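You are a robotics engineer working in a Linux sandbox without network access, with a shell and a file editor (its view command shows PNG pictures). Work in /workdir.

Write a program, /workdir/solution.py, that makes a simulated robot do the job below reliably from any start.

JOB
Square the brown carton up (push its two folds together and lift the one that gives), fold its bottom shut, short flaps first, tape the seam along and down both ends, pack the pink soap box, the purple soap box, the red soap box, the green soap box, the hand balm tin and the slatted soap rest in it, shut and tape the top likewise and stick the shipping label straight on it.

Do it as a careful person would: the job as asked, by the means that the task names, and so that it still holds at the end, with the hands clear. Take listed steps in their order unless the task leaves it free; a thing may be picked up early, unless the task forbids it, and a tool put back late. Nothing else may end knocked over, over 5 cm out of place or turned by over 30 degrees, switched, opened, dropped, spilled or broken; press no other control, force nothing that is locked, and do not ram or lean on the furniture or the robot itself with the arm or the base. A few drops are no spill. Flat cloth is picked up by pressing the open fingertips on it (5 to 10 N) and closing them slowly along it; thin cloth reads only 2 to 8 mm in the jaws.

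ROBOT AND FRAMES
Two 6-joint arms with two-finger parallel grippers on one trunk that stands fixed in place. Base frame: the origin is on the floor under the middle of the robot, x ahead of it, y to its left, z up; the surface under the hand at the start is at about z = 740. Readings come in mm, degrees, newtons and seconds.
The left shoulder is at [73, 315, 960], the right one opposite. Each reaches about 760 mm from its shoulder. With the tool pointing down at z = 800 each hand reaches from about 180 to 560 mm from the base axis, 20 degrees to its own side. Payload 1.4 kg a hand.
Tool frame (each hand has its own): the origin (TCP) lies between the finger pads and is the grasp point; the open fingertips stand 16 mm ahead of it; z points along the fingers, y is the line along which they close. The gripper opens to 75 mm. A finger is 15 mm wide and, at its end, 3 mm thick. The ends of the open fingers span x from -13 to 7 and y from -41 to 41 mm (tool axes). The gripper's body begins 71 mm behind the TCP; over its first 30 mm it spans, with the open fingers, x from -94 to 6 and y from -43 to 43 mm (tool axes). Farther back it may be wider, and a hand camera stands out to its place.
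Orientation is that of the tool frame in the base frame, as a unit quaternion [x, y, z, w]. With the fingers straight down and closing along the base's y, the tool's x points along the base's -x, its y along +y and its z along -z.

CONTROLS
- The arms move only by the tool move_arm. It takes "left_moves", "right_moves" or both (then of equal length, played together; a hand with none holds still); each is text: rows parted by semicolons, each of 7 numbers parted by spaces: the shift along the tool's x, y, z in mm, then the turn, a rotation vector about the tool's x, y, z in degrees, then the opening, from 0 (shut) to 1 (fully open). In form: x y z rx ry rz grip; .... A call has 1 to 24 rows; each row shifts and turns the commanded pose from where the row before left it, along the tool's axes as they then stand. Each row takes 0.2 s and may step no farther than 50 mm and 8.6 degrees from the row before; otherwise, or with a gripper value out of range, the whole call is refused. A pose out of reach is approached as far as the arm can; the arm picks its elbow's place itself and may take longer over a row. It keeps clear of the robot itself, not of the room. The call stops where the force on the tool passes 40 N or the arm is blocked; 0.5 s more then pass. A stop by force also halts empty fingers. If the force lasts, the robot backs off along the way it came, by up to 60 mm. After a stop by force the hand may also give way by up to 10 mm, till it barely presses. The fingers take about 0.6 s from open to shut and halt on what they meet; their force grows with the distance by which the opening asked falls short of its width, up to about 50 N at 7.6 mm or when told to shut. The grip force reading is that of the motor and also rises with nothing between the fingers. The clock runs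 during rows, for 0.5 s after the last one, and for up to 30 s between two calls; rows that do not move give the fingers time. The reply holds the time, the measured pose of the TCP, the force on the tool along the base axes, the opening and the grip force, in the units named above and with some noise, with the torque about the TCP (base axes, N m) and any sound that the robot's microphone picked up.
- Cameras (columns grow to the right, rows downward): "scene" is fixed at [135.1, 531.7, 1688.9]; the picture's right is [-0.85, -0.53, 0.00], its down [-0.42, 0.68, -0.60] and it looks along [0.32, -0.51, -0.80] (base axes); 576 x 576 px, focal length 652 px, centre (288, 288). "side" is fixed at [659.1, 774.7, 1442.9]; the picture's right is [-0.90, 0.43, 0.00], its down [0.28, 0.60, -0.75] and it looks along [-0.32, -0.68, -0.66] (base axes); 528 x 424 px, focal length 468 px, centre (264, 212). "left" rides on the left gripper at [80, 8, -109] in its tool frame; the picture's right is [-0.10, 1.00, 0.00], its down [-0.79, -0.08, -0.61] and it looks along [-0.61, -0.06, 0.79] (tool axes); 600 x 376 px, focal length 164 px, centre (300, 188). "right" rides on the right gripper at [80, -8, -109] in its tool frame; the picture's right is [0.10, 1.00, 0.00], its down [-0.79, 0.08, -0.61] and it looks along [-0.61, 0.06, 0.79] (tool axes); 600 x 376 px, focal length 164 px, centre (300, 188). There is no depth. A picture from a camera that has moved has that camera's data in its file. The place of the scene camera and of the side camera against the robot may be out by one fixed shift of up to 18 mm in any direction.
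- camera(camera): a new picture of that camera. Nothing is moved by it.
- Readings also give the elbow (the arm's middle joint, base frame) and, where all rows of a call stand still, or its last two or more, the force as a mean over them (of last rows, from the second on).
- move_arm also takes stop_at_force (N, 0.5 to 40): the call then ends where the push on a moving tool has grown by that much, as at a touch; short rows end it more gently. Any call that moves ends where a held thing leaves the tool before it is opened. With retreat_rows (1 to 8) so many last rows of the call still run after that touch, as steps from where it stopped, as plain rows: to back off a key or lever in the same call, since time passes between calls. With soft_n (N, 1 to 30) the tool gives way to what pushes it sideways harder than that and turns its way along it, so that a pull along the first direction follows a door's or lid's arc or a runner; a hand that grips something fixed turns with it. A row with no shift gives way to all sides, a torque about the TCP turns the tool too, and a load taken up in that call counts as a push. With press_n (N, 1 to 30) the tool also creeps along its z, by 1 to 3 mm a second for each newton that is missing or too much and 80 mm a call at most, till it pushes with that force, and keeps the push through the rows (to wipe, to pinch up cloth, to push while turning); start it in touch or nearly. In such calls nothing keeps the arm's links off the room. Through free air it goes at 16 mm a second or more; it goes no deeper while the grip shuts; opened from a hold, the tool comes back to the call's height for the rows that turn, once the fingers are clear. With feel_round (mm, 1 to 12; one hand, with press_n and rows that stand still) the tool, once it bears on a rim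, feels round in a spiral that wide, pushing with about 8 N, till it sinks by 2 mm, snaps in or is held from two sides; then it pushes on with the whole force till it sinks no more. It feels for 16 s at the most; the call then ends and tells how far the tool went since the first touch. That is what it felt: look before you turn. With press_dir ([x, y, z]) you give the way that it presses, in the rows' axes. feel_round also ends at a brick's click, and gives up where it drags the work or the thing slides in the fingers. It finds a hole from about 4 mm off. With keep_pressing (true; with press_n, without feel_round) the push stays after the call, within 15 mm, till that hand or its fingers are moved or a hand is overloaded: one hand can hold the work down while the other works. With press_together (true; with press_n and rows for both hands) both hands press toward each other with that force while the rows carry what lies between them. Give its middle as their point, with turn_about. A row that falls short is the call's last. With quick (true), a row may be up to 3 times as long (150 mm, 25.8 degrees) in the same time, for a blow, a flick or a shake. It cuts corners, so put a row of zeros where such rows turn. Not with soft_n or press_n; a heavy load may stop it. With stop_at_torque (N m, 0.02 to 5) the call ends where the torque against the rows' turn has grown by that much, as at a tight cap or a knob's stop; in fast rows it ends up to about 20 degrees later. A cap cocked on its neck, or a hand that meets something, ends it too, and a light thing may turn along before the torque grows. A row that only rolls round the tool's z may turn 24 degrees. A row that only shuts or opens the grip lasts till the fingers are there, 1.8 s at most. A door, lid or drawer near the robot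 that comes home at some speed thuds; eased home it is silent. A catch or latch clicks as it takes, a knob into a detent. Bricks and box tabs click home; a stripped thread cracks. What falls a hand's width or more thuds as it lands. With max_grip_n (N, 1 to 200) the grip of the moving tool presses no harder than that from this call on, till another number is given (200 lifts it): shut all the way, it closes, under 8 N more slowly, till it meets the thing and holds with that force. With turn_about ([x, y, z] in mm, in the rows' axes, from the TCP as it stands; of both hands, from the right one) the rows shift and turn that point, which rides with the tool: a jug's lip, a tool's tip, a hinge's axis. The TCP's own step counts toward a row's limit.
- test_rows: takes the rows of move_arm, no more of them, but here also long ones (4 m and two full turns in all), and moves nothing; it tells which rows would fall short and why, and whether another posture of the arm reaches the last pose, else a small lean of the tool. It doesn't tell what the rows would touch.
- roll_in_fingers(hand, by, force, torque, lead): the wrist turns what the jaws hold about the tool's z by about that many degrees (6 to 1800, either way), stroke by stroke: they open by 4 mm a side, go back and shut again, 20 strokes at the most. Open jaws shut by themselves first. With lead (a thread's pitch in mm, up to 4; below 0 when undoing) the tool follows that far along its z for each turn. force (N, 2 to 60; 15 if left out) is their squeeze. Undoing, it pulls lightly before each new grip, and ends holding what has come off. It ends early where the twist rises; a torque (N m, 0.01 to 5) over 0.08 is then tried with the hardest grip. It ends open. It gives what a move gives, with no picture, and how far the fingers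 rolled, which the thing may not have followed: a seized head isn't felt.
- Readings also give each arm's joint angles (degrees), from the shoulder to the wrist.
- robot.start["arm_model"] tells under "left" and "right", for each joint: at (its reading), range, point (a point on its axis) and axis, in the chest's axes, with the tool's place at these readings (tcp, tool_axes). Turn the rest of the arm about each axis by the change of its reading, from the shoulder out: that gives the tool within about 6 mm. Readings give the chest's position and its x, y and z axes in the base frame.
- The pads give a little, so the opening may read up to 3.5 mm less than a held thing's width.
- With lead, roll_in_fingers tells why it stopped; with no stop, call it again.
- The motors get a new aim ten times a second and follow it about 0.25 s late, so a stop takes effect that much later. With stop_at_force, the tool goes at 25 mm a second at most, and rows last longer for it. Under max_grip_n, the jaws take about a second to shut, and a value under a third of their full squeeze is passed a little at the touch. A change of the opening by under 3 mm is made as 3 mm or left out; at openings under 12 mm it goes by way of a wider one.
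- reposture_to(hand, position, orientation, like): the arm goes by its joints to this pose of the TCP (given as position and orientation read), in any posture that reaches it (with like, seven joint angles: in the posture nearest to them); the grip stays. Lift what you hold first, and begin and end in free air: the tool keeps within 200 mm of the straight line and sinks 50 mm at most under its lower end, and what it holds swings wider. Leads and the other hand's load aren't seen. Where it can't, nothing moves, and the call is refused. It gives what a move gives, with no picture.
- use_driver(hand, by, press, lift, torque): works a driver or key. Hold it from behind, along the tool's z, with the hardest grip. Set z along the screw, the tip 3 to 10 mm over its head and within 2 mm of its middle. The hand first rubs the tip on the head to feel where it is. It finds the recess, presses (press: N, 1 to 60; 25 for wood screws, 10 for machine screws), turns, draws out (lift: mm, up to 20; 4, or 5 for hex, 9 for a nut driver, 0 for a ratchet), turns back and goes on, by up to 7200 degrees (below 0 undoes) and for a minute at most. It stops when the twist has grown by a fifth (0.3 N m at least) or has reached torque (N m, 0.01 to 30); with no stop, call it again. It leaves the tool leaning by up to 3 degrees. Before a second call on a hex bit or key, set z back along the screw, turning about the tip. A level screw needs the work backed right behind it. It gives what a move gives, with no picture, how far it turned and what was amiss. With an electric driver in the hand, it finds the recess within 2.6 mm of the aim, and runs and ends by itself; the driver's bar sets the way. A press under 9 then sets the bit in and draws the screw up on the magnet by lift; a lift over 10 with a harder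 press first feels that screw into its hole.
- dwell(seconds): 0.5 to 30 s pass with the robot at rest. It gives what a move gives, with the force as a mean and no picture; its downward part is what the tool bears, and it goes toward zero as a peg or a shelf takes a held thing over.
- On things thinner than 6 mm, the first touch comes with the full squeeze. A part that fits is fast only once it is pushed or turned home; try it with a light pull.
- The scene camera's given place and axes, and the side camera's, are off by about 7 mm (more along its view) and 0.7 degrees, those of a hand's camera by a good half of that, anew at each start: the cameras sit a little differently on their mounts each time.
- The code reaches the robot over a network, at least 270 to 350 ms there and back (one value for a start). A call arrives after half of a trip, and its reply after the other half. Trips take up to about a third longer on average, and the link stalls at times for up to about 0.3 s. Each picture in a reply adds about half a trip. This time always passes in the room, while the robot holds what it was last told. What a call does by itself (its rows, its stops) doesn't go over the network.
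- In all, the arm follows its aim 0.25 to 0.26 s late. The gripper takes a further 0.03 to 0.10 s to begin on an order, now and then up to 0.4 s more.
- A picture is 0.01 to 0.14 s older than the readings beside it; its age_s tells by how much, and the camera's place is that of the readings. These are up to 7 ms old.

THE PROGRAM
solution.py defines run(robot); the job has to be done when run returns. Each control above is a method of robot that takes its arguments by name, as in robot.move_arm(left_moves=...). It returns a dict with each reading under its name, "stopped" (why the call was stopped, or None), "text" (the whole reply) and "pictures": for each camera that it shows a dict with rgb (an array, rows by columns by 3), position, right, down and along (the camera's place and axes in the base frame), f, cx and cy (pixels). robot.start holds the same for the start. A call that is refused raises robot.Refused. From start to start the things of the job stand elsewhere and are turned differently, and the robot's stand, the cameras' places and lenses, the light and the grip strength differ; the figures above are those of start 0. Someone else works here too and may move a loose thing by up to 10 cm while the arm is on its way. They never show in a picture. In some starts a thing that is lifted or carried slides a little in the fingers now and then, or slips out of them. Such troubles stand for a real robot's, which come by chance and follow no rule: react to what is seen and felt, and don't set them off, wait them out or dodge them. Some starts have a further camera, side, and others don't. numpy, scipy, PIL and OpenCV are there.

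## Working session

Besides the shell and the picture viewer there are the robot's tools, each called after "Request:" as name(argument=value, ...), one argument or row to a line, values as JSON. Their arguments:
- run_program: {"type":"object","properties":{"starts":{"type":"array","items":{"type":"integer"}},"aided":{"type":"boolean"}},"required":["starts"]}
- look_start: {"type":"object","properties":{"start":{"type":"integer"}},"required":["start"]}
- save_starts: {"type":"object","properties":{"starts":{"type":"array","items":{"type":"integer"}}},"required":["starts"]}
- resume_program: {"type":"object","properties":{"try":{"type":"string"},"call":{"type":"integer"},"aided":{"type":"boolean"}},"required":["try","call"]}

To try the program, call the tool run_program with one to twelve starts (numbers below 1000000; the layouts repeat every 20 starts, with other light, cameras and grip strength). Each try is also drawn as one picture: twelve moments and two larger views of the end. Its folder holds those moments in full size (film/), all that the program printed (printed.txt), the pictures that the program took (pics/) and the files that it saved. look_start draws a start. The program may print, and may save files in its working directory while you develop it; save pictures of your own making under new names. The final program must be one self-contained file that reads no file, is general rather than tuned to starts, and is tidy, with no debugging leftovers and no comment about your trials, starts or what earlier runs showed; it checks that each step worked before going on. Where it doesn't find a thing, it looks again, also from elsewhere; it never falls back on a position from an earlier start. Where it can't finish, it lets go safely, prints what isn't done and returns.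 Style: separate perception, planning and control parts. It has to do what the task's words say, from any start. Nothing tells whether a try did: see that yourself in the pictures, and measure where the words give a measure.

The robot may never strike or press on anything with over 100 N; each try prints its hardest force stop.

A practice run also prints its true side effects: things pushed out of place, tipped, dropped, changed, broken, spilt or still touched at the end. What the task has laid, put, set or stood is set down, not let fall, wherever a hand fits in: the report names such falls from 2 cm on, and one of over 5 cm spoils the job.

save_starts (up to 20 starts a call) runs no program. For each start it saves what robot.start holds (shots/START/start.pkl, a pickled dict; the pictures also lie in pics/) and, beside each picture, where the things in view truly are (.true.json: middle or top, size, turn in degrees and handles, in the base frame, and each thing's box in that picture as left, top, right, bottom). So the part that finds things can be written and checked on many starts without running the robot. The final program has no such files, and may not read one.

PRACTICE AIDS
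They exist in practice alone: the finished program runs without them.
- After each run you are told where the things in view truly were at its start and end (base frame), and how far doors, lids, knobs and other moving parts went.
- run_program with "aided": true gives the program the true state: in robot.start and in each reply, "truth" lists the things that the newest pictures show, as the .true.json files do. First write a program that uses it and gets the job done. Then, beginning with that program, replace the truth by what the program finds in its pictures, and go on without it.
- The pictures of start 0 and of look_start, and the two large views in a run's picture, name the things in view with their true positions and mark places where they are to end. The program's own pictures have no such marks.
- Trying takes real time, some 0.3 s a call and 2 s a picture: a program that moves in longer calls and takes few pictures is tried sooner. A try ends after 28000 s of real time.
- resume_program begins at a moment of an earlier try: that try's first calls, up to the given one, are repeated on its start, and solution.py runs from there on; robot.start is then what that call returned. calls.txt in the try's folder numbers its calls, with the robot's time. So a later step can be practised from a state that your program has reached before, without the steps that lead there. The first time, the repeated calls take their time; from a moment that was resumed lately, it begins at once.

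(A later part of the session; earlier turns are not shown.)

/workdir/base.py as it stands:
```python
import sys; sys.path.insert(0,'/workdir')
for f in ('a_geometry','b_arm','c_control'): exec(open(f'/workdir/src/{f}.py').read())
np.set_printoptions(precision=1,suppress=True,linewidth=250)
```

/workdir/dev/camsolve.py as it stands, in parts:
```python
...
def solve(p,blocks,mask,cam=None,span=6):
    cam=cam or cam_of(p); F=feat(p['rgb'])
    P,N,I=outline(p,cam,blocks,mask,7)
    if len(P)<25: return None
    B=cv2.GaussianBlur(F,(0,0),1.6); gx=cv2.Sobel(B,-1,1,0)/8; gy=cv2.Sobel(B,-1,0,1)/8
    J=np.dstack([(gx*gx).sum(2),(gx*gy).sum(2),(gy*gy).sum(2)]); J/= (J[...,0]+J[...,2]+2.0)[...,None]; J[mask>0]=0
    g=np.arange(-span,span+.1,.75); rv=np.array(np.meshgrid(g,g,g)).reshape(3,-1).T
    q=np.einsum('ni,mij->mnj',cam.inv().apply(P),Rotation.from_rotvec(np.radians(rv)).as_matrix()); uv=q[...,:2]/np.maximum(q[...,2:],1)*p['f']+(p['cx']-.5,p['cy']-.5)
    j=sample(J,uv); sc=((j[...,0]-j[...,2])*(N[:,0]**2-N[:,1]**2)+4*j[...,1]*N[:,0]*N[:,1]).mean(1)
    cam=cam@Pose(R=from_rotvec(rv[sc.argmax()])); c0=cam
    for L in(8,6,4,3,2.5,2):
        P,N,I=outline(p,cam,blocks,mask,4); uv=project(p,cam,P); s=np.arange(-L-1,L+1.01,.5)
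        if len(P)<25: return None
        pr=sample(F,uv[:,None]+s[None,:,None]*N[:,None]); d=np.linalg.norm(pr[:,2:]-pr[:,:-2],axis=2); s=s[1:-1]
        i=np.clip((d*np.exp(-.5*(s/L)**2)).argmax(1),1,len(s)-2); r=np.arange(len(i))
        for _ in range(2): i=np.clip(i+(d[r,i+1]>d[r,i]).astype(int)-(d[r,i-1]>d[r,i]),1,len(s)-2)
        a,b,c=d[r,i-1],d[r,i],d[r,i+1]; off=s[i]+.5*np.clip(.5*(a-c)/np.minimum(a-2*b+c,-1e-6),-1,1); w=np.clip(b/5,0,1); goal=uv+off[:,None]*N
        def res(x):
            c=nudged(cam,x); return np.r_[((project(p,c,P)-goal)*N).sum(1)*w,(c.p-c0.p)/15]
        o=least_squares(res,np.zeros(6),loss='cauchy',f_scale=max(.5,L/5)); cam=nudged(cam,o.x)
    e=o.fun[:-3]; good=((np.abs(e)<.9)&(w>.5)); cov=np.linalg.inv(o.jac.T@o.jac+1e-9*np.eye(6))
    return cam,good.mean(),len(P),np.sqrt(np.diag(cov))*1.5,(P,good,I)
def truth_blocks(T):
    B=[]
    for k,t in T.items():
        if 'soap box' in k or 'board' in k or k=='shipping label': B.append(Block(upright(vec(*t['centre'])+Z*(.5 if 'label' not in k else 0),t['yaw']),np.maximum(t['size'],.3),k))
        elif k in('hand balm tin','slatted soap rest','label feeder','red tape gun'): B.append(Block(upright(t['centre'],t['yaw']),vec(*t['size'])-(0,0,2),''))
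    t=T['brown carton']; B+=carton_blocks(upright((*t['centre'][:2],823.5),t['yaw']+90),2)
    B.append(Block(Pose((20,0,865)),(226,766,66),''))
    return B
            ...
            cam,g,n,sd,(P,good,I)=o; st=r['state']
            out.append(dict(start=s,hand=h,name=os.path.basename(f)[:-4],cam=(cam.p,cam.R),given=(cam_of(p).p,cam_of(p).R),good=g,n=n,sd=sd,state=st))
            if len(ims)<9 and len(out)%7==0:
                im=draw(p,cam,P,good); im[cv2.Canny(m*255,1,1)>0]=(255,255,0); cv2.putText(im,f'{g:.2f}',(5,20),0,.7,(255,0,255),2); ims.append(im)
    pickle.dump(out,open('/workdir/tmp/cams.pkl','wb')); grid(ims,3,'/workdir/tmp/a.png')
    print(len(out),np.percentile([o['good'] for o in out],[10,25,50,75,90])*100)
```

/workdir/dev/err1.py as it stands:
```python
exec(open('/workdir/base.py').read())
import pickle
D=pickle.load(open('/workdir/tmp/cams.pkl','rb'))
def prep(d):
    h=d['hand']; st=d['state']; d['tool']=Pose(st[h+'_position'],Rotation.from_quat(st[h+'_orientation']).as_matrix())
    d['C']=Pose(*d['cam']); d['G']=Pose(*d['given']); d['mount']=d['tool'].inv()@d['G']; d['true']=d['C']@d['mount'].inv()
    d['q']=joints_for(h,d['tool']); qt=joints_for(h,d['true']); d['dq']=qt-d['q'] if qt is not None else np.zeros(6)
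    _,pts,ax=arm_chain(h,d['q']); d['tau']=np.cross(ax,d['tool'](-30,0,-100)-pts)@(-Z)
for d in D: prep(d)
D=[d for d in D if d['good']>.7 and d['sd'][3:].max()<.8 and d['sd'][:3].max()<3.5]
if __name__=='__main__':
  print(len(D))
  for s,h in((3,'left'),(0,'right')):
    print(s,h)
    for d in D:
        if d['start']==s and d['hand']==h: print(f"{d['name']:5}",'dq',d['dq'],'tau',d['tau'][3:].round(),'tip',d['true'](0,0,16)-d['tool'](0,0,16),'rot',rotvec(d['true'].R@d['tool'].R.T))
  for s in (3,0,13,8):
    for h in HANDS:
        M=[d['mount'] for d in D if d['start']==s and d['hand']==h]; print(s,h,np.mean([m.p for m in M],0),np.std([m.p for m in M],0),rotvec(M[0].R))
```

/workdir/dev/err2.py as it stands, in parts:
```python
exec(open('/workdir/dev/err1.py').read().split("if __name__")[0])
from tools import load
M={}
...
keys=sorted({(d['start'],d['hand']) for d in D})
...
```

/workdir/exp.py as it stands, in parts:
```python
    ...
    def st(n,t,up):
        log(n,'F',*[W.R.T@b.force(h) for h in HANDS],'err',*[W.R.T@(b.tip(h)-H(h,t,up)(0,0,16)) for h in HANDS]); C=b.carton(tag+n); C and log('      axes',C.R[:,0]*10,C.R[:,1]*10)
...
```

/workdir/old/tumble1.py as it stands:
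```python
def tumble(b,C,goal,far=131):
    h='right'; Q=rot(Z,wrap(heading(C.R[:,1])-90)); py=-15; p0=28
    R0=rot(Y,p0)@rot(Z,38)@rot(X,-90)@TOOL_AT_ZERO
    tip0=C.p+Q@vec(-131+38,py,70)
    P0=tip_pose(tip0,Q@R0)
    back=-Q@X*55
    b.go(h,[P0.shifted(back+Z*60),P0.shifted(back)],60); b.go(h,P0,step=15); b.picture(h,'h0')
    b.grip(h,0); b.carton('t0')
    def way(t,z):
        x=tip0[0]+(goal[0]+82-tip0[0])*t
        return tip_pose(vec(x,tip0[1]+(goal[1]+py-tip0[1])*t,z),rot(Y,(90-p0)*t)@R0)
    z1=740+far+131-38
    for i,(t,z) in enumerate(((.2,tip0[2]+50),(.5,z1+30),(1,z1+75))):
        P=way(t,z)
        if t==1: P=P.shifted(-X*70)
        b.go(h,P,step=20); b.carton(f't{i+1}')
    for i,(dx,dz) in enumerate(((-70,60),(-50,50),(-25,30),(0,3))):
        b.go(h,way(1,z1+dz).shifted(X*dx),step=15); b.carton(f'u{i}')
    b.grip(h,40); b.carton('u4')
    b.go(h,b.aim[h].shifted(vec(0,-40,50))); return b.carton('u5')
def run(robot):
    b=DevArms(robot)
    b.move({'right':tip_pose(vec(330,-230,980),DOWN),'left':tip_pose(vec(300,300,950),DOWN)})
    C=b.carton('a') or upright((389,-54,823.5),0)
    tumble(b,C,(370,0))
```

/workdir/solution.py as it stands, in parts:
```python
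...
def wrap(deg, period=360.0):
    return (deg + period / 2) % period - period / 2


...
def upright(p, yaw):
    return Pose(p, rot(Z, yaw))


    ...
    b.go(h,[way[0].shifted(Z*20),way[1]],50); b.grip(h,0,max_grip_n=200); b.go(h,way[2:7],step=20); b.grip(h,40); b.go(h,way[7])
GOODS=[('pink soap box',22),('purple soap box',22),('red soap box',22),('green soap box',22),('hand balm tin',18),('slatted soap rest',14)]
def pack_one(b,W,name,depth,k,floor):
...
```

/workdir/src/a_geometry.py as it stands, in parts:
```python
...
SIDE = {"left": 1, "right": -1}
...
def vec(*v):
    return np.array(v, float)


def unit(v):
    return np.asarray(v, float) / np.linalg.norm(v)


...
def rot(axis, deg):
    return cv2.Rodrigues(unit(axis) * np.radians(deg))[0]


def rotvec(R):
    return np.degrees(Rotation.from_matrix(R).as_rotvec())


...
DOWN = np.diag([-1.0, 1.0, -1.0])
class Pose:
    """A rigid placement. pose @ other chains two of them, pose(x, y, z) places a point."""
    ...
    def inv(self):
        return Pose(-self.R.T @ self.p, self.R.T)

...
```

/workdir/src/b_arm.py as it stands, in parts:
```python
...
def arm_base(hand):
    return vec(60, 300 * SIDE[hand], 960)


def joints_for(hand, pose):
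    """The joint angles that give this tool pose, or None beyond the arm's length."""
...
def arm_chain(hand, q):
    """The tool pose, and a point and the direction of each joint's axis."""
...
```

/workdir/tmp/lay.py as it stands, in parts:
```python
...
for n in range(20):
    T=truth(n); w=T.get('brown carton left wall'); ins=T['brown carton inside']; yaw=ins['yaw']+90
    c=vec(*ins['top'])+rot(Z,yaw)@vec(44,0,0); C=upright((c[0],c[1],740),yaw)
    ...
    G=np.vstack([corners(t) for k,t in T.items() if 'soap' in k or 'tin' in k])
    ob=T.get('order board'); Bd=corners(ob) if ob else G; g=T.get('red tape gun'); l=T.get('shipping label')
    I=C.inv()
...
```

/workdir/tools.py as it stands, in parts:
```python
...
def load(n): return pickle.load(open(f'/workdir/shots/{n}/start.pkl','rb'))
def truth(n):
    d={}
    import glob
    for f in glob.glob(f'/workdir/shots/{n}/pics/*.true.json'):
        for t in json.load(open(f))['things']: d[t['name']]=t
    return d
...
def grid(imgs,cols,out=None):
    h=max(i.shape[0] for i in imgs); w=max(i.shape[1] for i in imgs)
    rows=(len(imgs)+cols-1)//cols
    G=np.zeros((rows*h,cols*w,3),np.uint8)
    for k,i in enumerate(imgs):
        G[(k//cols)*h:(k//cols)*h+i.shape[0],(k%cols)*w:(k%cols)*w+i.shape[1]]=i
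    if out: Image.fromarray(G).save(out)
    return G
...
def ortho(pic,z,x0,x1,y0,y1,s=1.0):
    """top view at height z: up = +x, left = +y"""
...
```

```bash
cd /workdir; cat > dev/err3.py <<'EOF'
exec(open('/workdir/dev/err2.py').read().split("def pred")[0])
def sk(v): return np.array([[0,-v[2],v[1]],[v[2],0,-v[0]],[-v[1],v[0],0]])
def reg(ds,feats,target,sd):
    A=np.vstack([feats(d) for d in ds]); y=np.concatenate([target(d) for d in ds]); w=1/np.concatenate([sd(d) for d in ds])
    x=np.linalg.solve((A.T*w**2)@A+1e-3*np.eye(A.shape[1]),(A.T*w**2)@y); return x,np.sqrt(((A@x-y)**2).sum()/max(1,len(y)-len(x)))
I=np.eye(3); rz=lambda d:rot(Z,d['q'][0])
rotE=lambda d:rotvec(d['C'].R@d['G'].R.T); lin=lambda d:np.kron(I,(d['tool'].p-(380,SIDE[d['hand']]*150,910))/100)
grav=lambda d:np.cross(d['tool'].R[:,2],-Z)[:,None]
models={'world':lambda d:I,'tool':lambda d:d['tool'].R,'w+t':lambda d:np.c_[I,d['tool'].R],'joints':lambda d:d['ax'][[0,1,4,5]].T,'j+t':lambda d:np.c_[d['ax'][[0,1,4]].T,d['tool'].R],'w+t+g':lambda d:np.c_[I,d['tool'].R,grav(d)],'j+t+g':lambda d:np.c_[d['ax'][[0,1,4]].T,d['tool'].R,grav(d)],'w+lin':lambda d:np.c_[I,lin(d)],'w+t+lin':lambda d:np.c_[I,d['tool'].R,lin(d)]}
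np.set_printoptions(precision=2)
G={k:[d for d in D if (d['start'],d['hand'])==k and d['name'][-1] not in 'ab'] for k in keys}
print('ROT')
for n,f in models.items(): print(f'{n:8}',np.array([reg(G[k],f,rotE,lambda d:np.ones(3)*np.hypot(.2,d['sd'][3:].max()))[1] for k in keys]))
for k in keys: print(k,reg(G[k],models['j+t+g'],rotE,lambda d:np.ones(3))[0],reg(G[k],models['w+t+g'],rotE,lambda d:np.ones(3))[0])
print('POS of tcp')
tcpE=lambda d:(d['C']@M[d['hand']].inv()).p-d['tool'].p
J=lambda d:np.radians(np.cross(d['ax'],d['tool'].p-d['pts'])).T
pm={'none':lambda d:I*0,'world':lambda d:I,'tool':lambda d:d['tool'].R,'w+t':lambda d:np.c_[I,d['tool'].R],'joints':J,'j+t':lambda d:np.c_[J(d),d['tool'].R],'w+lin':lambda d:np.c_[I,lin(d)],'w+t+lin':lambda d:np.c_[I,d['tool'].R,lin(d)]}
for n,f in pm.items(): print(f'{n:8}',np.array([reg(G[k],f,tcpE,lambda d:np.ones(3)*np.hypot(1,d['sd'][:3].max()))[1] for k in keys]))
for k in keys: print(k,reg(G[k],pm['w+t'],tcpE,lambda d:np.ones(3))[0])
print('reading vs given'); 
for k in keys[:2]:
  for d in G[k][:8]:
    h=d['hand']; st=d['state']; T=Pose(st[h+'_position'],Rotation.from_quat(st[h+'_orientation']).as_matrix()); print(d['name'],d['tool'].p-T.p,rotvec(d['tool'].R@T.R.T),'q',vec(*st[h+'_joint angles']),joints_for(h,T))
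EOF
python3 dev/err3.py
```

```text
left [  80.444    8.187 -109.825] [1.167 1.065 0.287] [-28.454 -31.362  91.751] [-0.097  0.995 -0.    -0.787 -0.077 -0.612 -0.609 -0.059  0.791]
right [  80.428   -7.929 -108.978] [0.952 1.198 0.189] [-30.559 -27.731  81.094] [ 0.097  0.995  0.    -0.787  0.077 -0.612 -0.609  0.059  0.791]
ROT
world    [0.87 0.84 0.89 0.8  0.74 0.94 0.84 1.55]
tool     [0.74 2.42 0.81 1.6  1.34 1.82 2.08 0.83]
w+t      [0.46 0.72 0.48 0.66 0.4  0.71 0.6  0.3 ]
joints   [0.36 0.42 0.37 0.33 0.36 0.33 0.45 0.3 ]
j+t      [0.33 0.43 0.35 0.33 0.33 0.29 0.3  0.26]
w+t+g    [0.47 0.72 0.48 0.61 0.4  0.72 0.56 0.28]
j+t+g    [0.34 0.43 0.36 0.32 0.33 0.28 0.31 0.27]
w+lin    [0.8  1.   0.85 0.71 0.72 0.88 0.81 1.44]
w+t+lin  [0.32 0.68 0.37 0.55 0.31 0.39 0.45 0.23]
(0, 'left') [ 0.37  1.2  -0.29 -0.16  0.25  3.36  0.1 ] [ 0.23  1.04  0.48 -0.08  0.43  3.5  -0.06]
(0, 'right') [-0.14 -4.34 -0.17  0.01 -0.23 -1.22 -0.43] [ 1.9  -3.63 -0.29  0.29 -0.64 -1.29  0.5 ]
(3, 'left') [ 0.29  1.33 -0.35 -0.05  0.25  3.33  0.14] [ 0.21  1.19  0.42  0.02  0.42  3.5  -0.09]
(3, 'right') [ 0.21  2.93 -0.91 -0.12  0.08 -1.37 -0.37] [-2.06  1.97  0.6  -0.35  0.36 -0.96 -1.18]
(8, 'left') [ 0.03 -2.35  0.84 -0.26 -0.16 -2.22 -0.32] [-0.   -2.43 -0.5  -0.31 -0.44 -2.86  0.29]
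(8, 'right') [ 0.51  2.1  -2.83  0.13  0.43  0.12  0.32] [-3.06  0.21  1.23  0.36  1.14  0.88  0.34]
(13, 'left') [ 0.45 -3.89  0.52 -0.43 -0.44  1.12  0.09] [-0.86 -3.71 -0.11 -0.51 -0.84  0.48  1.19]
(13, 'right') [-0.53 -1.15 -0.6  -0.15 -0.22 -5.49  0.09] [ 0.14 -1.24 -0.37 -0.05 -0.26 -5.31  0.52]
POS of tcp
none     [4.1  7.14 4.3  7.23 2.68 4.45 6.84 4.06]
world    [3.07 4.8  2.87 4.55 2.23 3.95 4.79 4.08]
tool     [1.89 5.49 2.38 4.61 2.37 3.89 5.57 2.31]
w+t      [1.42 3.27 1.82 3.03 1.99 3.68 3.24 1.71]
joints   [2.28 5.61 2.1  4.08 2.16 2.69 4.14 2.87]
j+t      [1.38 3.65 2.05 3.23 1.77 2.28 3.56 1.66]
w+lin    [3.16 4.85 2.62 5.   2.23 4.08 4.75 4.47]
w+t+lin  [1.3  3.13 1.4  2.59 1.82 2.8  2.28 1.49]
(0, 'left') [-0.02 -1.99 -3.25 -3.42  3.77  0.85]
(0, 'right') [ -6.17   5.27  -8.93   5.04  -0.31 -15.27]
(3, 'left') [ 2.97 -1.3  -3.23  0.19  4.19  0.95]
(3, 'right') [ 4.45 -4.61 -2.    5.91 -3.81 -1.34]
(8, 'left') [-1.55  0.07 -4.15  0.77  1.02 -4.29]
(8, 'right') [ 1.92 -2.43 -0.53  2.78  1.43  1.63]
(13, 'left') [-4.16 -7.06 -2.97  0.24  5.3  -8.34]
(13, 'right') [-1.91  1.92 -3.67 -2.17 -5.06 -4.73]
reading vs given
l0 [1.45 0.8  0.01] [ 0.01 -0.04 -0.03] q [ 48.   23.5   0.  121.1  -7.7 131.8 -92.6] [-48.03  23.51 121.1   -7.87  41.71  92.64]
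l1 [ 1.43 -0.14  1.04] [-0.11  0.   -0.12] q [20.9 16.3  0.  88.4 73.9 74.5  4.4] [-20.94  16.28  88.57  73.77 -15.49  -4.53]
l10 [ 0.68  0.26 -0.11] [-0.09 -0.11 -0.25] q [ 24.7  36.8   0.   77.5  59.7  65.9 -89.1] [-24.76  36.78  77.67  59.56 -24.06  89.06]
l11 [ 1.23  1.01 -0.25] [-0.07 -0.01 -0.02] q [ 29.   12.5   0.  108.1  49.9 125.6 -94.8] [-29.03  12.45 108.19  49.81  35.63  94.8 ]
l12 [1.42 0.47 0.2 ] [-0.04 -0.   -0.14] q [ 16.9  35.9   0.   66.5  69.9 103.1  22.9] [-16.89  35.79  66.7   69.74  13.1  -22.94]
l13 [ 1.42  0.94 -0.29] [-0.09  0.03 -0.03] q [-16.2   1.1   0.  126.7  55.3  89.9  83.1] [ 16.24   1.04 126.79  55.15  -0.05 -83.09]
l15 [1.95 0.87 0.43] [-0.13 -0.07  0.04] q [ 21.3   6.1   0.  113.1  42.4  60.5  54. ] [-21.39   6.16 113.08  42.37 -29.43 -53.99]
l16 [ 0.5   0.38 -0.32] [-0.07  0.01 -0.06] q [ 26.4  18.4   0.   92.5  66.9  75.5 -84.6] [-26.46  18.33  92.6   66.86 -14.49  84.53]
r13 [-0.43  1.13 -0.12] [-0.02 -0.09  0.01] q [  14.6   31.     0.    84.2   67.7   94.6 -107.4] [  14.67   31.09   84.12   67.77   -4.61 -107.25]
r15 [ 0.3   1.3  -0.09] [-0.11 -0.04 -0.04] q [26.  20.   0.  86.6 74.7 91.1 19.4] [25.93 20.   86.66 74.55 -1.11 19.29]
r17 [-1.14  1.46 -0.39] [-0.03 -0.03  0.2 ] q [ 37.8  23.7   0.   91.8  71.7  86.1 -78.1] [ 37.84  23.76  91.81  71.59   3.86 -78.05]
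r19 [-0.48  1.22  0.03] [-0.04 -0.11 -0.  ] q [  48.2    8.2    0.   105.8   69.7   89.  -101.7] [  48.22    8.26  105.77   69.66    0.96 -101.65]
r22 [-0.58  0.37 -0.92] [-0.2  -0.02  0.06] q [21.3 42.8  0.  81.  49.1 36.  72.4] [21.38 42.8  81.18 48.71 54.08 72.59]
r23 [-0.5   1.34 -0.43] [-0.1  -0.16 -0.02] q [ 61.5  13.    0.  111.3  50.1 125.3 -66.1] [ 61.53  13.06 111.26  50.13 -35.24 -66.14]
r4 [ 0.23  0.6  -0.37] [-0.06 -0.05 -0.08] q [  8.1  20.8   0.  118.5  62.2  50.5  68.3] [  8.16  20.81 118.55  62.11  39.45  68.31]
r5 [-0.68  1.12 -0.09] [-0.07 -0.12  0.03] q [ 29.4 -14.4   0.  126.4  55.5  87.9 -78.6] [ 29.37 -14.3  126.37  55.51   2.15 -78.57]
```

```bash
cd /workdir; sed -i "s/return cam,good.mean(),len(P),np.sqrt(np.diag(cov))\*1.5,(P,good,I)/return cam,good.mean(),len(P),cov*1.5**2,(P,good,I)/; s/good=g,n=n,sd=sd,/good=g,n=n,cov=sd,sd=np.sqrt(np.diag(sd)),/" dev/camsolve.py; python3 dev/camsolve.py
cat > dev/err4.py <<'EOF'
src=open('/workdir/dev/err2.py').read().split("def pred")[0].replace("exec(open('/workdir/dev/err1.py').read().split(\"if __name__\")[0])","exec(open('/workdir/dev/err1.py').read().split(\"if __name__\")[0].replace('<.8','<2').replace('<3.5','<10'))")
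exec(src)
from scipy.optimize import minimize
def twist(d,axis,point): # effect on camera (own frame) of 1 deg about axis
    G=d['G']; return np.r_[G.R.T@np.radians(np.cross(axis,G.p-point)),G.R.T@axis]
def shift(d,v): return np.r_[d['G'].R.T@v,0,0,0]
def groups(d):
    J=np.array([twist(d,a,p) for a,p in zip(d['ax'],d['pts'])]).T; T=d['tool']; q=d['q']; tip=T.p
    Jt=np.array([twist(d,a,tip) for a in d['ax']]).T
    S=lambda R:np.array([shift(d,v) for v in R.T]).T
    links=np.array([shift(d,unit(b-a)) for a,b in zip(d['pts'][1:4],d['pts'][2:5])]).T
    dq=(q-(-SIDE[d['hand']]*25,20,100,50,0,0))/60; tau=np.cross(d['ax'],T(-40,0,-100)-d['pts'])@(-Z)/100
    g=dict(j0=J[:,:1],j12=J[:,1:3],j34=J[:,3:5],j5=J[:,5:],jt0=Jt[:,:1],jt34=Jt[:,3:5],jt5=Jt[:,5:],
      mp=np.eye(6)[:,:3],mr=np.eye(6)[:,3:],tz=S(T.R)[:,2:],world=S(np.eye(3)),armf=S(rot(Z,q[0])),links=links,gain=(J*dq)[:,:3],gainw=(J*dq)[:,3:],sag=(J*tau)[:,:3],sagw=(J*tau)[:,3:],
      base=np.array([twist(d,a,arm_base(d['hand'])) for a in (X,Y)]).T,lin=np.hstack([S(np.eye(3))*v for v in (tip-(380,SIDE[d['hand']]*150,910))/100]))
    return g
sets=[]
for k in keys:
    ds=[d for d in D if (d['start'],d['hand'])==k and d['name'][-1] not in 'ab']; gs=[groups(d) for d in ds]
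    y=np.concatenate([np.r_[(E:=d['G'].inv()@d['C']).p,rotvec(E.R)] for d in ds])
    from scipy.linalg import block_diag
    B={n:np.vstack([g[n] for g in gs]) for n in gs[0]}
    K={n:b@b.T for n,b in B.items()}
    K['np']=np.diag(np.tile([1,1,1,0,0,0.],len(ds))); K['nr']=np.diag(np.tile([0,0,0,1,1,1.],len(ds))); K['cov']=block_diag(*[d['cov'] for d in ds])
    sets.append((y,K,B,ds))
def fit(names):
    def nll(v):
        f=0;g=np.zeros(len(v))
        for y,K,_,_ in sets:
            C=sum(np.exp(2*x)*K[n] for n,x in zip(names,v))+1e-6*np.eye(len(y)); Ci=np.linalg.inv(C); a=Ci@y
            f+=.5*(y@a+np.linalg.slogdet(C)[1]); W=Ci-np.outer(a,a); g+=[np.exp(2*x)*(W*K[n]).sum() for n,x in zip(names,v)]
        return f,g
    o=minimize(nll,np.zeros(len(names)),jac=True,method='L-BFGS-B',bounds=[(-5,4)]*len(names)); print(round(o.fun,1),{n:round(float(np.exp(x)),2) for n,x in zip(names,o.x)}); return dict(zip(names,np.exp(o.x)))
if __name__=='__main__':
    print([len(s[3]) for s in sets]); N=['np','nr','cov']
    fit(['j0','j12','j34','j5','mp','mr']+N)
    fit(['jt0','jt34','jt5','mp','mr','world']+N)
    fit(list(sets[0][2])+N)
EOF
time python3 dev/err4.py
```

```text
303 [77.  82.  87.  91.9 95.6]
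left [  80.444    8.187 -109.825] [1.167 1.065 0.287] [-28.454 -31.362  91.751] [-0.097  0.995 -0.    -0.787 -0.077 -0.612 -0.609 -0.059  0.791]
right [  80.428   -7.929 -108.978] [0.952 1.198 0.189] [-30.559 -27.731  81.094] [ 0.097  0.995  0.    -0.787  0.077 -0.612 -0.609  0.059  0.791]
[24, 19, 24, 23, 25, 22, 25, 21]
822.5 {'j0': 0.52, 'j12': 2.4, 'j34': 2.49, 'j5': 2.56, 'mp': 3.98, 'mr': 0.23, 'np': 2.72, 'nr': 0.19, 'cov': 1.12}
694.8 {'jt0': 0.27, 'jt34': 2.08, 'jt5': 2.66, 'mp': 3.9, 'mr': 0.22, 'world': 2.94, 'np': 2.42, 'nr': 0.18, 'cov': 1.01}
124.7 {'j0': 0.29, 'j12': 0.35, 'j34': 1.89, 'j5': 2.64, 'jt0': 0.01, 'jt34': 0.01, 'jt5': 0.01, 'mp': 2.99, 'mr': 0.23, 'tz': 2.03, 'world': 7.34, 'armf': 1.05, 'links': 0.76, 'gain': 0.1, 'gainw': 0.05, 'sag': 0.08, 'sagw': 0.45, 'base': 0.53, 'lin': 0.01, 'np': 0.35, 'nr': 0.09, 'cov': 1.03}
real	0m4.710s
user	0m8.702s
sys	0m0.100s
```

```bash
cd /workdir
cat > dev/err5.py <<'EOF'
exec(open('/workdir/dev/err4.py').read().split("if __name__=='__main__':\n    print([len")[0])
N=['np','nr','cov']
base=['j0','j12','j34','j5','mp','mr','world']
fit(base+N)
for extra in ('tz','armf','links','gain','sag','sagw','base'): fit(base+[extra]+N)
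sg=fit(base+['base','sagw','armf']+N)
np.set_printoptions(precision=2)
for k,(y,K,B,ds) in zip(keys,sets):
    C=sum(sg[n]**2*K[n] for n in sg); a=np.linalg.solve(C,y); x={n:sg[n]**2*B[n].T@a for n in sg if n in B}
    o=np.r_[x['j0'],x['j12'],x['j34'],x['j5']]; h=k[1]; s=load(k[0]); T=Pose(s[h+'_position'],Rotation.from_quat(s[h+'_orientation']).as_matrix())
    err=lambda T:(arm_chain(h,joints_for(h,T)+o)[0].p-T.p+x['world'])
    print(k,'o',o,'w',x['world'],'base',x['base'],'sag',x['sagw'],'armf',x['armf'],'\n       mount',x['mp'],x['mr'],'tcp err at start',err(T),T.p,'at ref',err(Pose((380,SIDE[h]*300,850),DOWN)))
EOF
time python3 dev/err5.py
```

```text
left [  80.444    8.187 -109.825] [1.167 1.065 0.287] [-28.454 -31.362  91.751] [-0.097  0.995 -0.    -0.787 -0.077 -0.612 -0.609 -0.059  0.791]
right [  80.428   -7.929 -108.978] [0.952 1.198 0.189] [-30.559 -27.731  81.094] [ 0.097  0.995  0.    -0.787  0.077 -0.612 -0.609  0.059  0.791]
321.1 {'j0': 0.26, 'j12': 0.44, 'j34': 1.87, 'j5': 2.66, 'mp': 3.58, 'mr': 0.23, 'world': 7.09, 'np': 0.48, 'nr': 0.14, 'cov': 1.24}
320.4 {'j0': 0.26, 'j12': 0.44, 'j34': 1.87, 'j5': 2.66, 'mp': 3.09, 'mr': 0.23, 'world': 7.09, 'tz': 3.17, 'np': 0.48, 'nr': 0.14, 'cov': 1.24}
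306.9 {'j0': 0.25, 'j12': 0.37, 'j34': 1.87, 'j5': 2.66, 'mp': 3.62, 'mr': 0.23, 'world': 7.28, 'armf': 2.01, 'np': 0.41, 'nr': 0.14, 'cov': 1.22}
304.3 {'j0': 0.28, 'j12': 0.36, 'j34': 1.87, 'j5': 2.66, 'mp': 3.61, 'mr': 0.23, 'world': 7.44, 'links': 1.8, 'np': 0.36, 'nr': 0.13, 'cov': 1.28}
309.0 {'j0': 0.26, 'j12': 0.42, 'j34': 1.88, 'j5': 2.67, 'mp': 3.66, 'mr': 0.23, 'world': 7.02, 'gain': 0.17, 'np': 0.4, 'nr': 0.14, 'cov': 1.23}
295.5 {'j0': 0.3, 'j12': 0.61, 'j34': 1.84, 'j5': 2.65, 'mp': 3.54, 'mr': 0.23, 'world': 7.07, 'sag': 0.15, 'np': 0.41, 'nr': 0.12, 'cov': 1.28}
309.8 {'j0': 0.28, 'j12': 0.37, 'j34': 1.87, 'j5': 2.65, 'mp': 3.37, 'mr': 0.22, 'world': 7.04, 'sagw': 0.35, 'np': 0.49, 'nr': 0.13, 'cov': 1.25}
186.3 {'j0': 0.28, 'j12': 0.5, 'j34': 1.87, 'j5': 2.65, 'mp': 3.61, 'mr': 0.24, 'world': 7.42, 'base': 0.53, 'np': 0.35, 'nr': 0.12, 'cov': 1.09}
145.5 {'j0': 0.27, 'j12': 0.5, 'j34': 1.87, 'j5': 2.63, 'mp': 3.26, 'mr': 0.22, 'world': 7.4, 'base': 0.5, 'sagw': 0.41, 'armf': 2.19, 'np': 0.25, 'nr': 0.11, 'cov': 1.06}
(0, 'left') o [ 0.26  0.55 -0.04  0.96 -0.81  3.17] w [ 4.71 -5.04 -1.18] base [ 0.47 -0.48] sag [ 0.52  0.41 -0.04] armf [-1.9   1.04 -0.1 ] 
       mount [1.96 2.43 3.04] [0.08 0.09 0.07] tcp err at start [ 3.1  -6.33 -3.28] [204.4 514.8 967.4] at ref [-0.03 -3.55 -3.15]
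(0, 'right') o [-0.13 -0.1  -0.41 -3.7   0.33 -1.2 ] w [-16.01   1.68  -3.19] base [-0.63 -0.53] sag [0.23 0.24 0.03] armf [-4.26 -0.77 -0.28] 
       mount [ 2.52  1.61 -9.63] [ 0.03  0.01 -0.04] tcp err at start [-4.25 13.44 -2.32] [271.4 -30.3 967.8] at ref [ 2.25  0.96 -3.56]
(3, 'left') o [ 0.17  0.51 -0.3   1.27 -0.67  3.17] w [ 8.05 -4.34 -2.36] base [ 0.29 -0.27] sag [ 0.47  0.34 -0.02] armf [-2.32  1.31 -0.21] 
       mount [1.72 0.12 0.46] [0.15 0.04 0.04] tcp err at start [ 4.08 -2.49 -2.2 ] [303.6 254.3 967.4] at ref [ 3.64 -2.92 -3.04]
(3, 'right') o [ 0.26  0.69  0.36  2.44 -0.61 -1.38] w [14.53  3.36 -1.22] base [-0.16 -0.7 ] sag [0.41 0.26 0.13] armf [-2.08 -1.16 -0.11] 
       mount [-4.46 -2.43 -5.65] [0.14 0.15 0.17] tcp err at start [ 6.43 -6.26 -4.88] [269.4 -46.3 967.7] at ref [ 0.87  1.94 -3.64]
(8, 'left') o [-0.06  0.67  0.04 -2.56  0.16 -2.34] w [-8.66  1.14 -1.01] base [ 0.5  -0.91] sag [ 0.39  0.31 -0.03] armf [-2.71  1.04 -0.09] 
       mount [ 2.13 -0.86 -1.94] [-0.11  0.22  0.12] tcp err at start [-0.79  6.58 -5.19] [231.8 495.3 968.1] at ref [ 0.58 -0.56 -6.46]
(8, 'right') o [ 0.57  0.48  0.25  2.1  -2.68  0.23] w [10.96  6.31 -2.67] base [ 0.13 -0.49] sag [0.25 0.43 0.07] armf [-3.23  0.18 -0.23] 
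       mount [ 1.86 -0.97 -1.6 ] [ 0.13 -0.08 -0.08] tcp err at start [ 7.18 -3.94 -6.22] [271.2 -39.6 967.7] at ref [-0.21  1.78 -3.94]
(13, 'left') o [ 0.22  0.61 -0.67 -3.39  0.23  0.88] w [-18.1   -5.07  -1.02] base [ 0.24 -0.52] sag [ 0.34  0.41 -0.06] armf [-1.55  1.27 -0.09] 
       mount [ 4.02 -0.4  -4.94] [-0.5   0.29  0.18] tcp err at start [-0.72 -3.97 -2.99] [274.3 282.3 967.7] at ref [-0.98 -2.42 -4.24]
(13, 'right') o [-0.06  0.17  0.27 -1.29 -0.38 -5.01] w [-3.28  4.26 -0.08] base [-0.16 -0.39] sag [0.32 0.49 0.07] armf [-2.7  -1.04 -0.01] 
       mount [-1.39  2.18 -1.38] [-0.27  0.22  0.15] tcp err at start [ 1.08  2.77 -2.94] [272.9 -23.2 991.9] at ref [ 0.36 -1.03 -2.76]
real	0m6.350s
user	0m12.018s
sys	0m0.091s
```

```bash
cd /workdir
cat > dev/layouts.py <<'EOF'
exec(open('/workdir/dev/camsolve.py').read().split("if __name__")[0])
from tools import load,truth,ortho
ims=[]; L={}
for n in range(20):
    s=load(n); T=truth(n); lab=T['shipping label']; F=upright(lab['centre'],lab['yaw']+90)
    T.setdefault('packing tool board',dict(centre=[*F(-34.5,62.3,0)[:2],745],size=[250,320,11],yaw=lab['yaw']))
    if 'brown carton' not in T:
        t=T['brown carton inside']; T['brown carton']=dict(centre=upright(t['top'],t['yaw']+90)(44.5,0,0),yaw=t['yaw'])
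    if 'order board' not in T:
        t=T['purple soap box']; T['order board']=dict(centre=[*upright(t['centre'],t['yaw']+89)(112,45,0)[:2],745],size=[170,330,11],yaw=t['yaw']-1)
    L[n]=T; B=truth_blocks(T); acc=np.zeros((420,720,3)); W=np.zeros((420,720,1))
    best=None
    for c in('scene','side'):
        p=dict(s['pictures'][c]); o=solve(p,B,np.zeros(p['rgb'].shape[:2],np.uint8),span=2.25)
        if o: cam=o[0]; p.update(position=cam.p,right=cam.R[:,0],down=cam.R[:,1],along=cam.R[:,2]); sc=o[1]*o[2]
        else: sc=0
        if not best or sc>best[0]: best=sc,p
    im=ortho(best[1],740,100,760,-600,500,.4); cv2.putText(im,str(n),(400,250),0,.7,(0,0,255),2); ims.append(im)
    g=lambda k:f"{T[k]['centre'][0]:.0f},{T[k]['centre'][1]:.0f},{wrap(T[k]['yaw']+90,180):.0f}"
    print(n,'carton',g('brown carton'),'goods board',g('order board'),'tool board',g('packing tool board'))
pickle.dump(L,open('/workdir/tmp/layouts.pkl','wb')); grid(ims,4,'/workdir/tmp/a.png')
EOF
python3 dev/layouts.py; sed -n '/^def run/,$p' runs/014_start3/solution.py; cat old/tumble1.py | sed -n '/^def run/,$p'
```

```text
0 carton 391,51,-7 goods board 462,293,4 tool board 463,-400,-12
1 carton 395,35,3 goods board 503,275,-1 tool board 498,-400,3
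2 carton 372,50,0 goods board 456,364,59 tool board 389,-405,4
3 carton 388,60,2 goods board 460,296,8 tool board 492,-399,-5
4 carton 372,150,0 goods board 495,465,-72 tool board 416,-292,0
5 carton 372,100,0 goods board 441,406,-87 tool board 417,-357,-10
6 carton 316,65,3 goods board 359,318,-15 tool board 377,-415,18
7 carton 293,27,-7 goods board 368,304,9 tool board 383,-412,11
8 carton 394,-37,1 goods board 448,259,3 tool board 498,-455,11
9 carton 363,51,1 goods board 407,296,4 tool board 438,-389,5
10 carton 406,22,0 goods board 447,275,3 tool board 509,-411,-1
11 carton 448,121,-11 goods board 503,356,-5 tool board 547,-362,7
12 carton 400,53,3 goods board 461,361,76 tool board 439,-406,-3
13 carton 399,60,-5 goods board 467,298,9 tool board 464,-423,10
14 carton 303,6,-3 goods board 304,303,-88 tool board 351,-453,-11
15 carton 405,62,1 goods board 525,364,-81 tool board 467,-396,-11
16 carton 315,25,-3 goods board 378,284,-15 tool board 347,-426,-7
17 carton 288,27,-6 goods board 377,291,2 tool board 376,-393,-10
18 carton 391,17,1 goods board 500,332,-6 tool board 460,-423,8
19 carton 389,21,8 goods board 488,288,8 tool board 467,-398,-5
def run(robot):
    b=DevArms(robot)
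    C=upright((388,60,740),2); Q=C.R; W=50
    off={'left':vec(0,0,16),'right':vec(0,-W/2,16)}
    def T(h,y,z,R,F=(0,0,0)): return under_load(h,Pose(C(0,y,z)-R@off[h],R),Q@vec(*F),C(0,y,z))
    L=lambda *a:T('left',*a); Rt=lambda *a:T('right',*a)
    tip=lambda h:C.inv().apply(b.pose(h).apply(off[h]))
    lean=lambda a: Q@rot(X,a)@DOWN
    Rl,Rr=lean(-15),lean(18)
    b.move({'left':[L(120,100,Rl),L(120,15,Rl)],'right':[Rt(-282,100,Rr),Rt(-282,15,Rr)]},{'left':0,'right':W})
    b.go('left',L(120,-10,Rl),stop_at_force=4); zl=tip('left')[2]
    b.go('right',Rt(-282,-10,Rr),stop_at_force=4); zr=tip('right')[2]
    def tips(): log('   tips',[tip(h)-[0,0,z] for h,z in(('left',zl),('right',zr))],b.force('left'),b.force('right'),b.width('right'))
    b.move({'left':L(120,zl+3,Rl),'right':Rt(-282,zr+5,Rr)}); b.resync(*HANDS); b.verbose=False
    b.move({'left':L(105,zl+3,Rl),'right':Rt(-285,zr+5,Rr)}); tips()
    Rl=lean(-30); hl,hr=3,5
    b.move({'left':[L(105,zl+hl,Rl),L(101,zl+hl,Rl)],'right':[Rt(-283,zr+hr,Rr),Rt(-280,zr+hr,Rr)]}); tips()
    for F,dz in ((10,0),(20,0),(28,0),(28,15),(28,30)):
        b.move({'left':L(102-F*.25,zl+hl,Rl,[0,-F,0]),'right':Rt(-278+F*.25,zr+hr+dz,Rr,[0,F,F*dz/380])},step=8); tips(); b.see()
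    y0=-115
    for phi,F in ((20,10),(30,5),(45,3),(60,3)):
        b.move({'left':L(101-F*.25,zl+hl,Rl,[0,-F,0]),'right':Rt(y0-160*cos(phi),zr+hr+160*sin(phi)-phi/5,Rr,[0,F,0])},step=10); tips()
        b.see(f's{phi}')
    F=2
    for phi,sh in ((60,0),(70,50),(80,100),(92,100)):
        b.move({'left':L(101-sh,zl+14,Rl,[0,-F,0]),'right':Rt(y0-sh-160*cos(phi),zr+hr+160*sin(phi)-14,Rr,[0,F,0 if phi<90 else -5])},step=10); tips()
        b.see(f't{phi}')
    b.go('left',[L(101-sh+50,zl+25,Rl),L(101-sh+150,120,lean(-20))],step=20); tips(); b.see('w')
    V=lambda p,F=(0,0,0):Rt(y0-sh-160*cos(p),zr+hr+160*sin(p)-14,Rr,F)
    for p in (105,120,130,140):
        b.go('right',V(p,(0,0,-4)),step=10); tips(); b.see(f'v{p}')
    b.go('right',[V(p).shifted(vec(0,0,6)) for p in (130,120,110,100,90)]+[V(90).shifted(vec(0,0,60))],step=15); b.see('e0'); b.dwell(5); b.see('e1')
def run(robot):
    b=DevArms(robot)
    b.move({'right':tip_pose(vec(330,-230,980),DOWN),'left':tip_pose(vec(300,300,950),DOWN)})
    C=b.carton('a') or upright((389,-54,823.5),0)
    tumble(b,C,(370,0))
```

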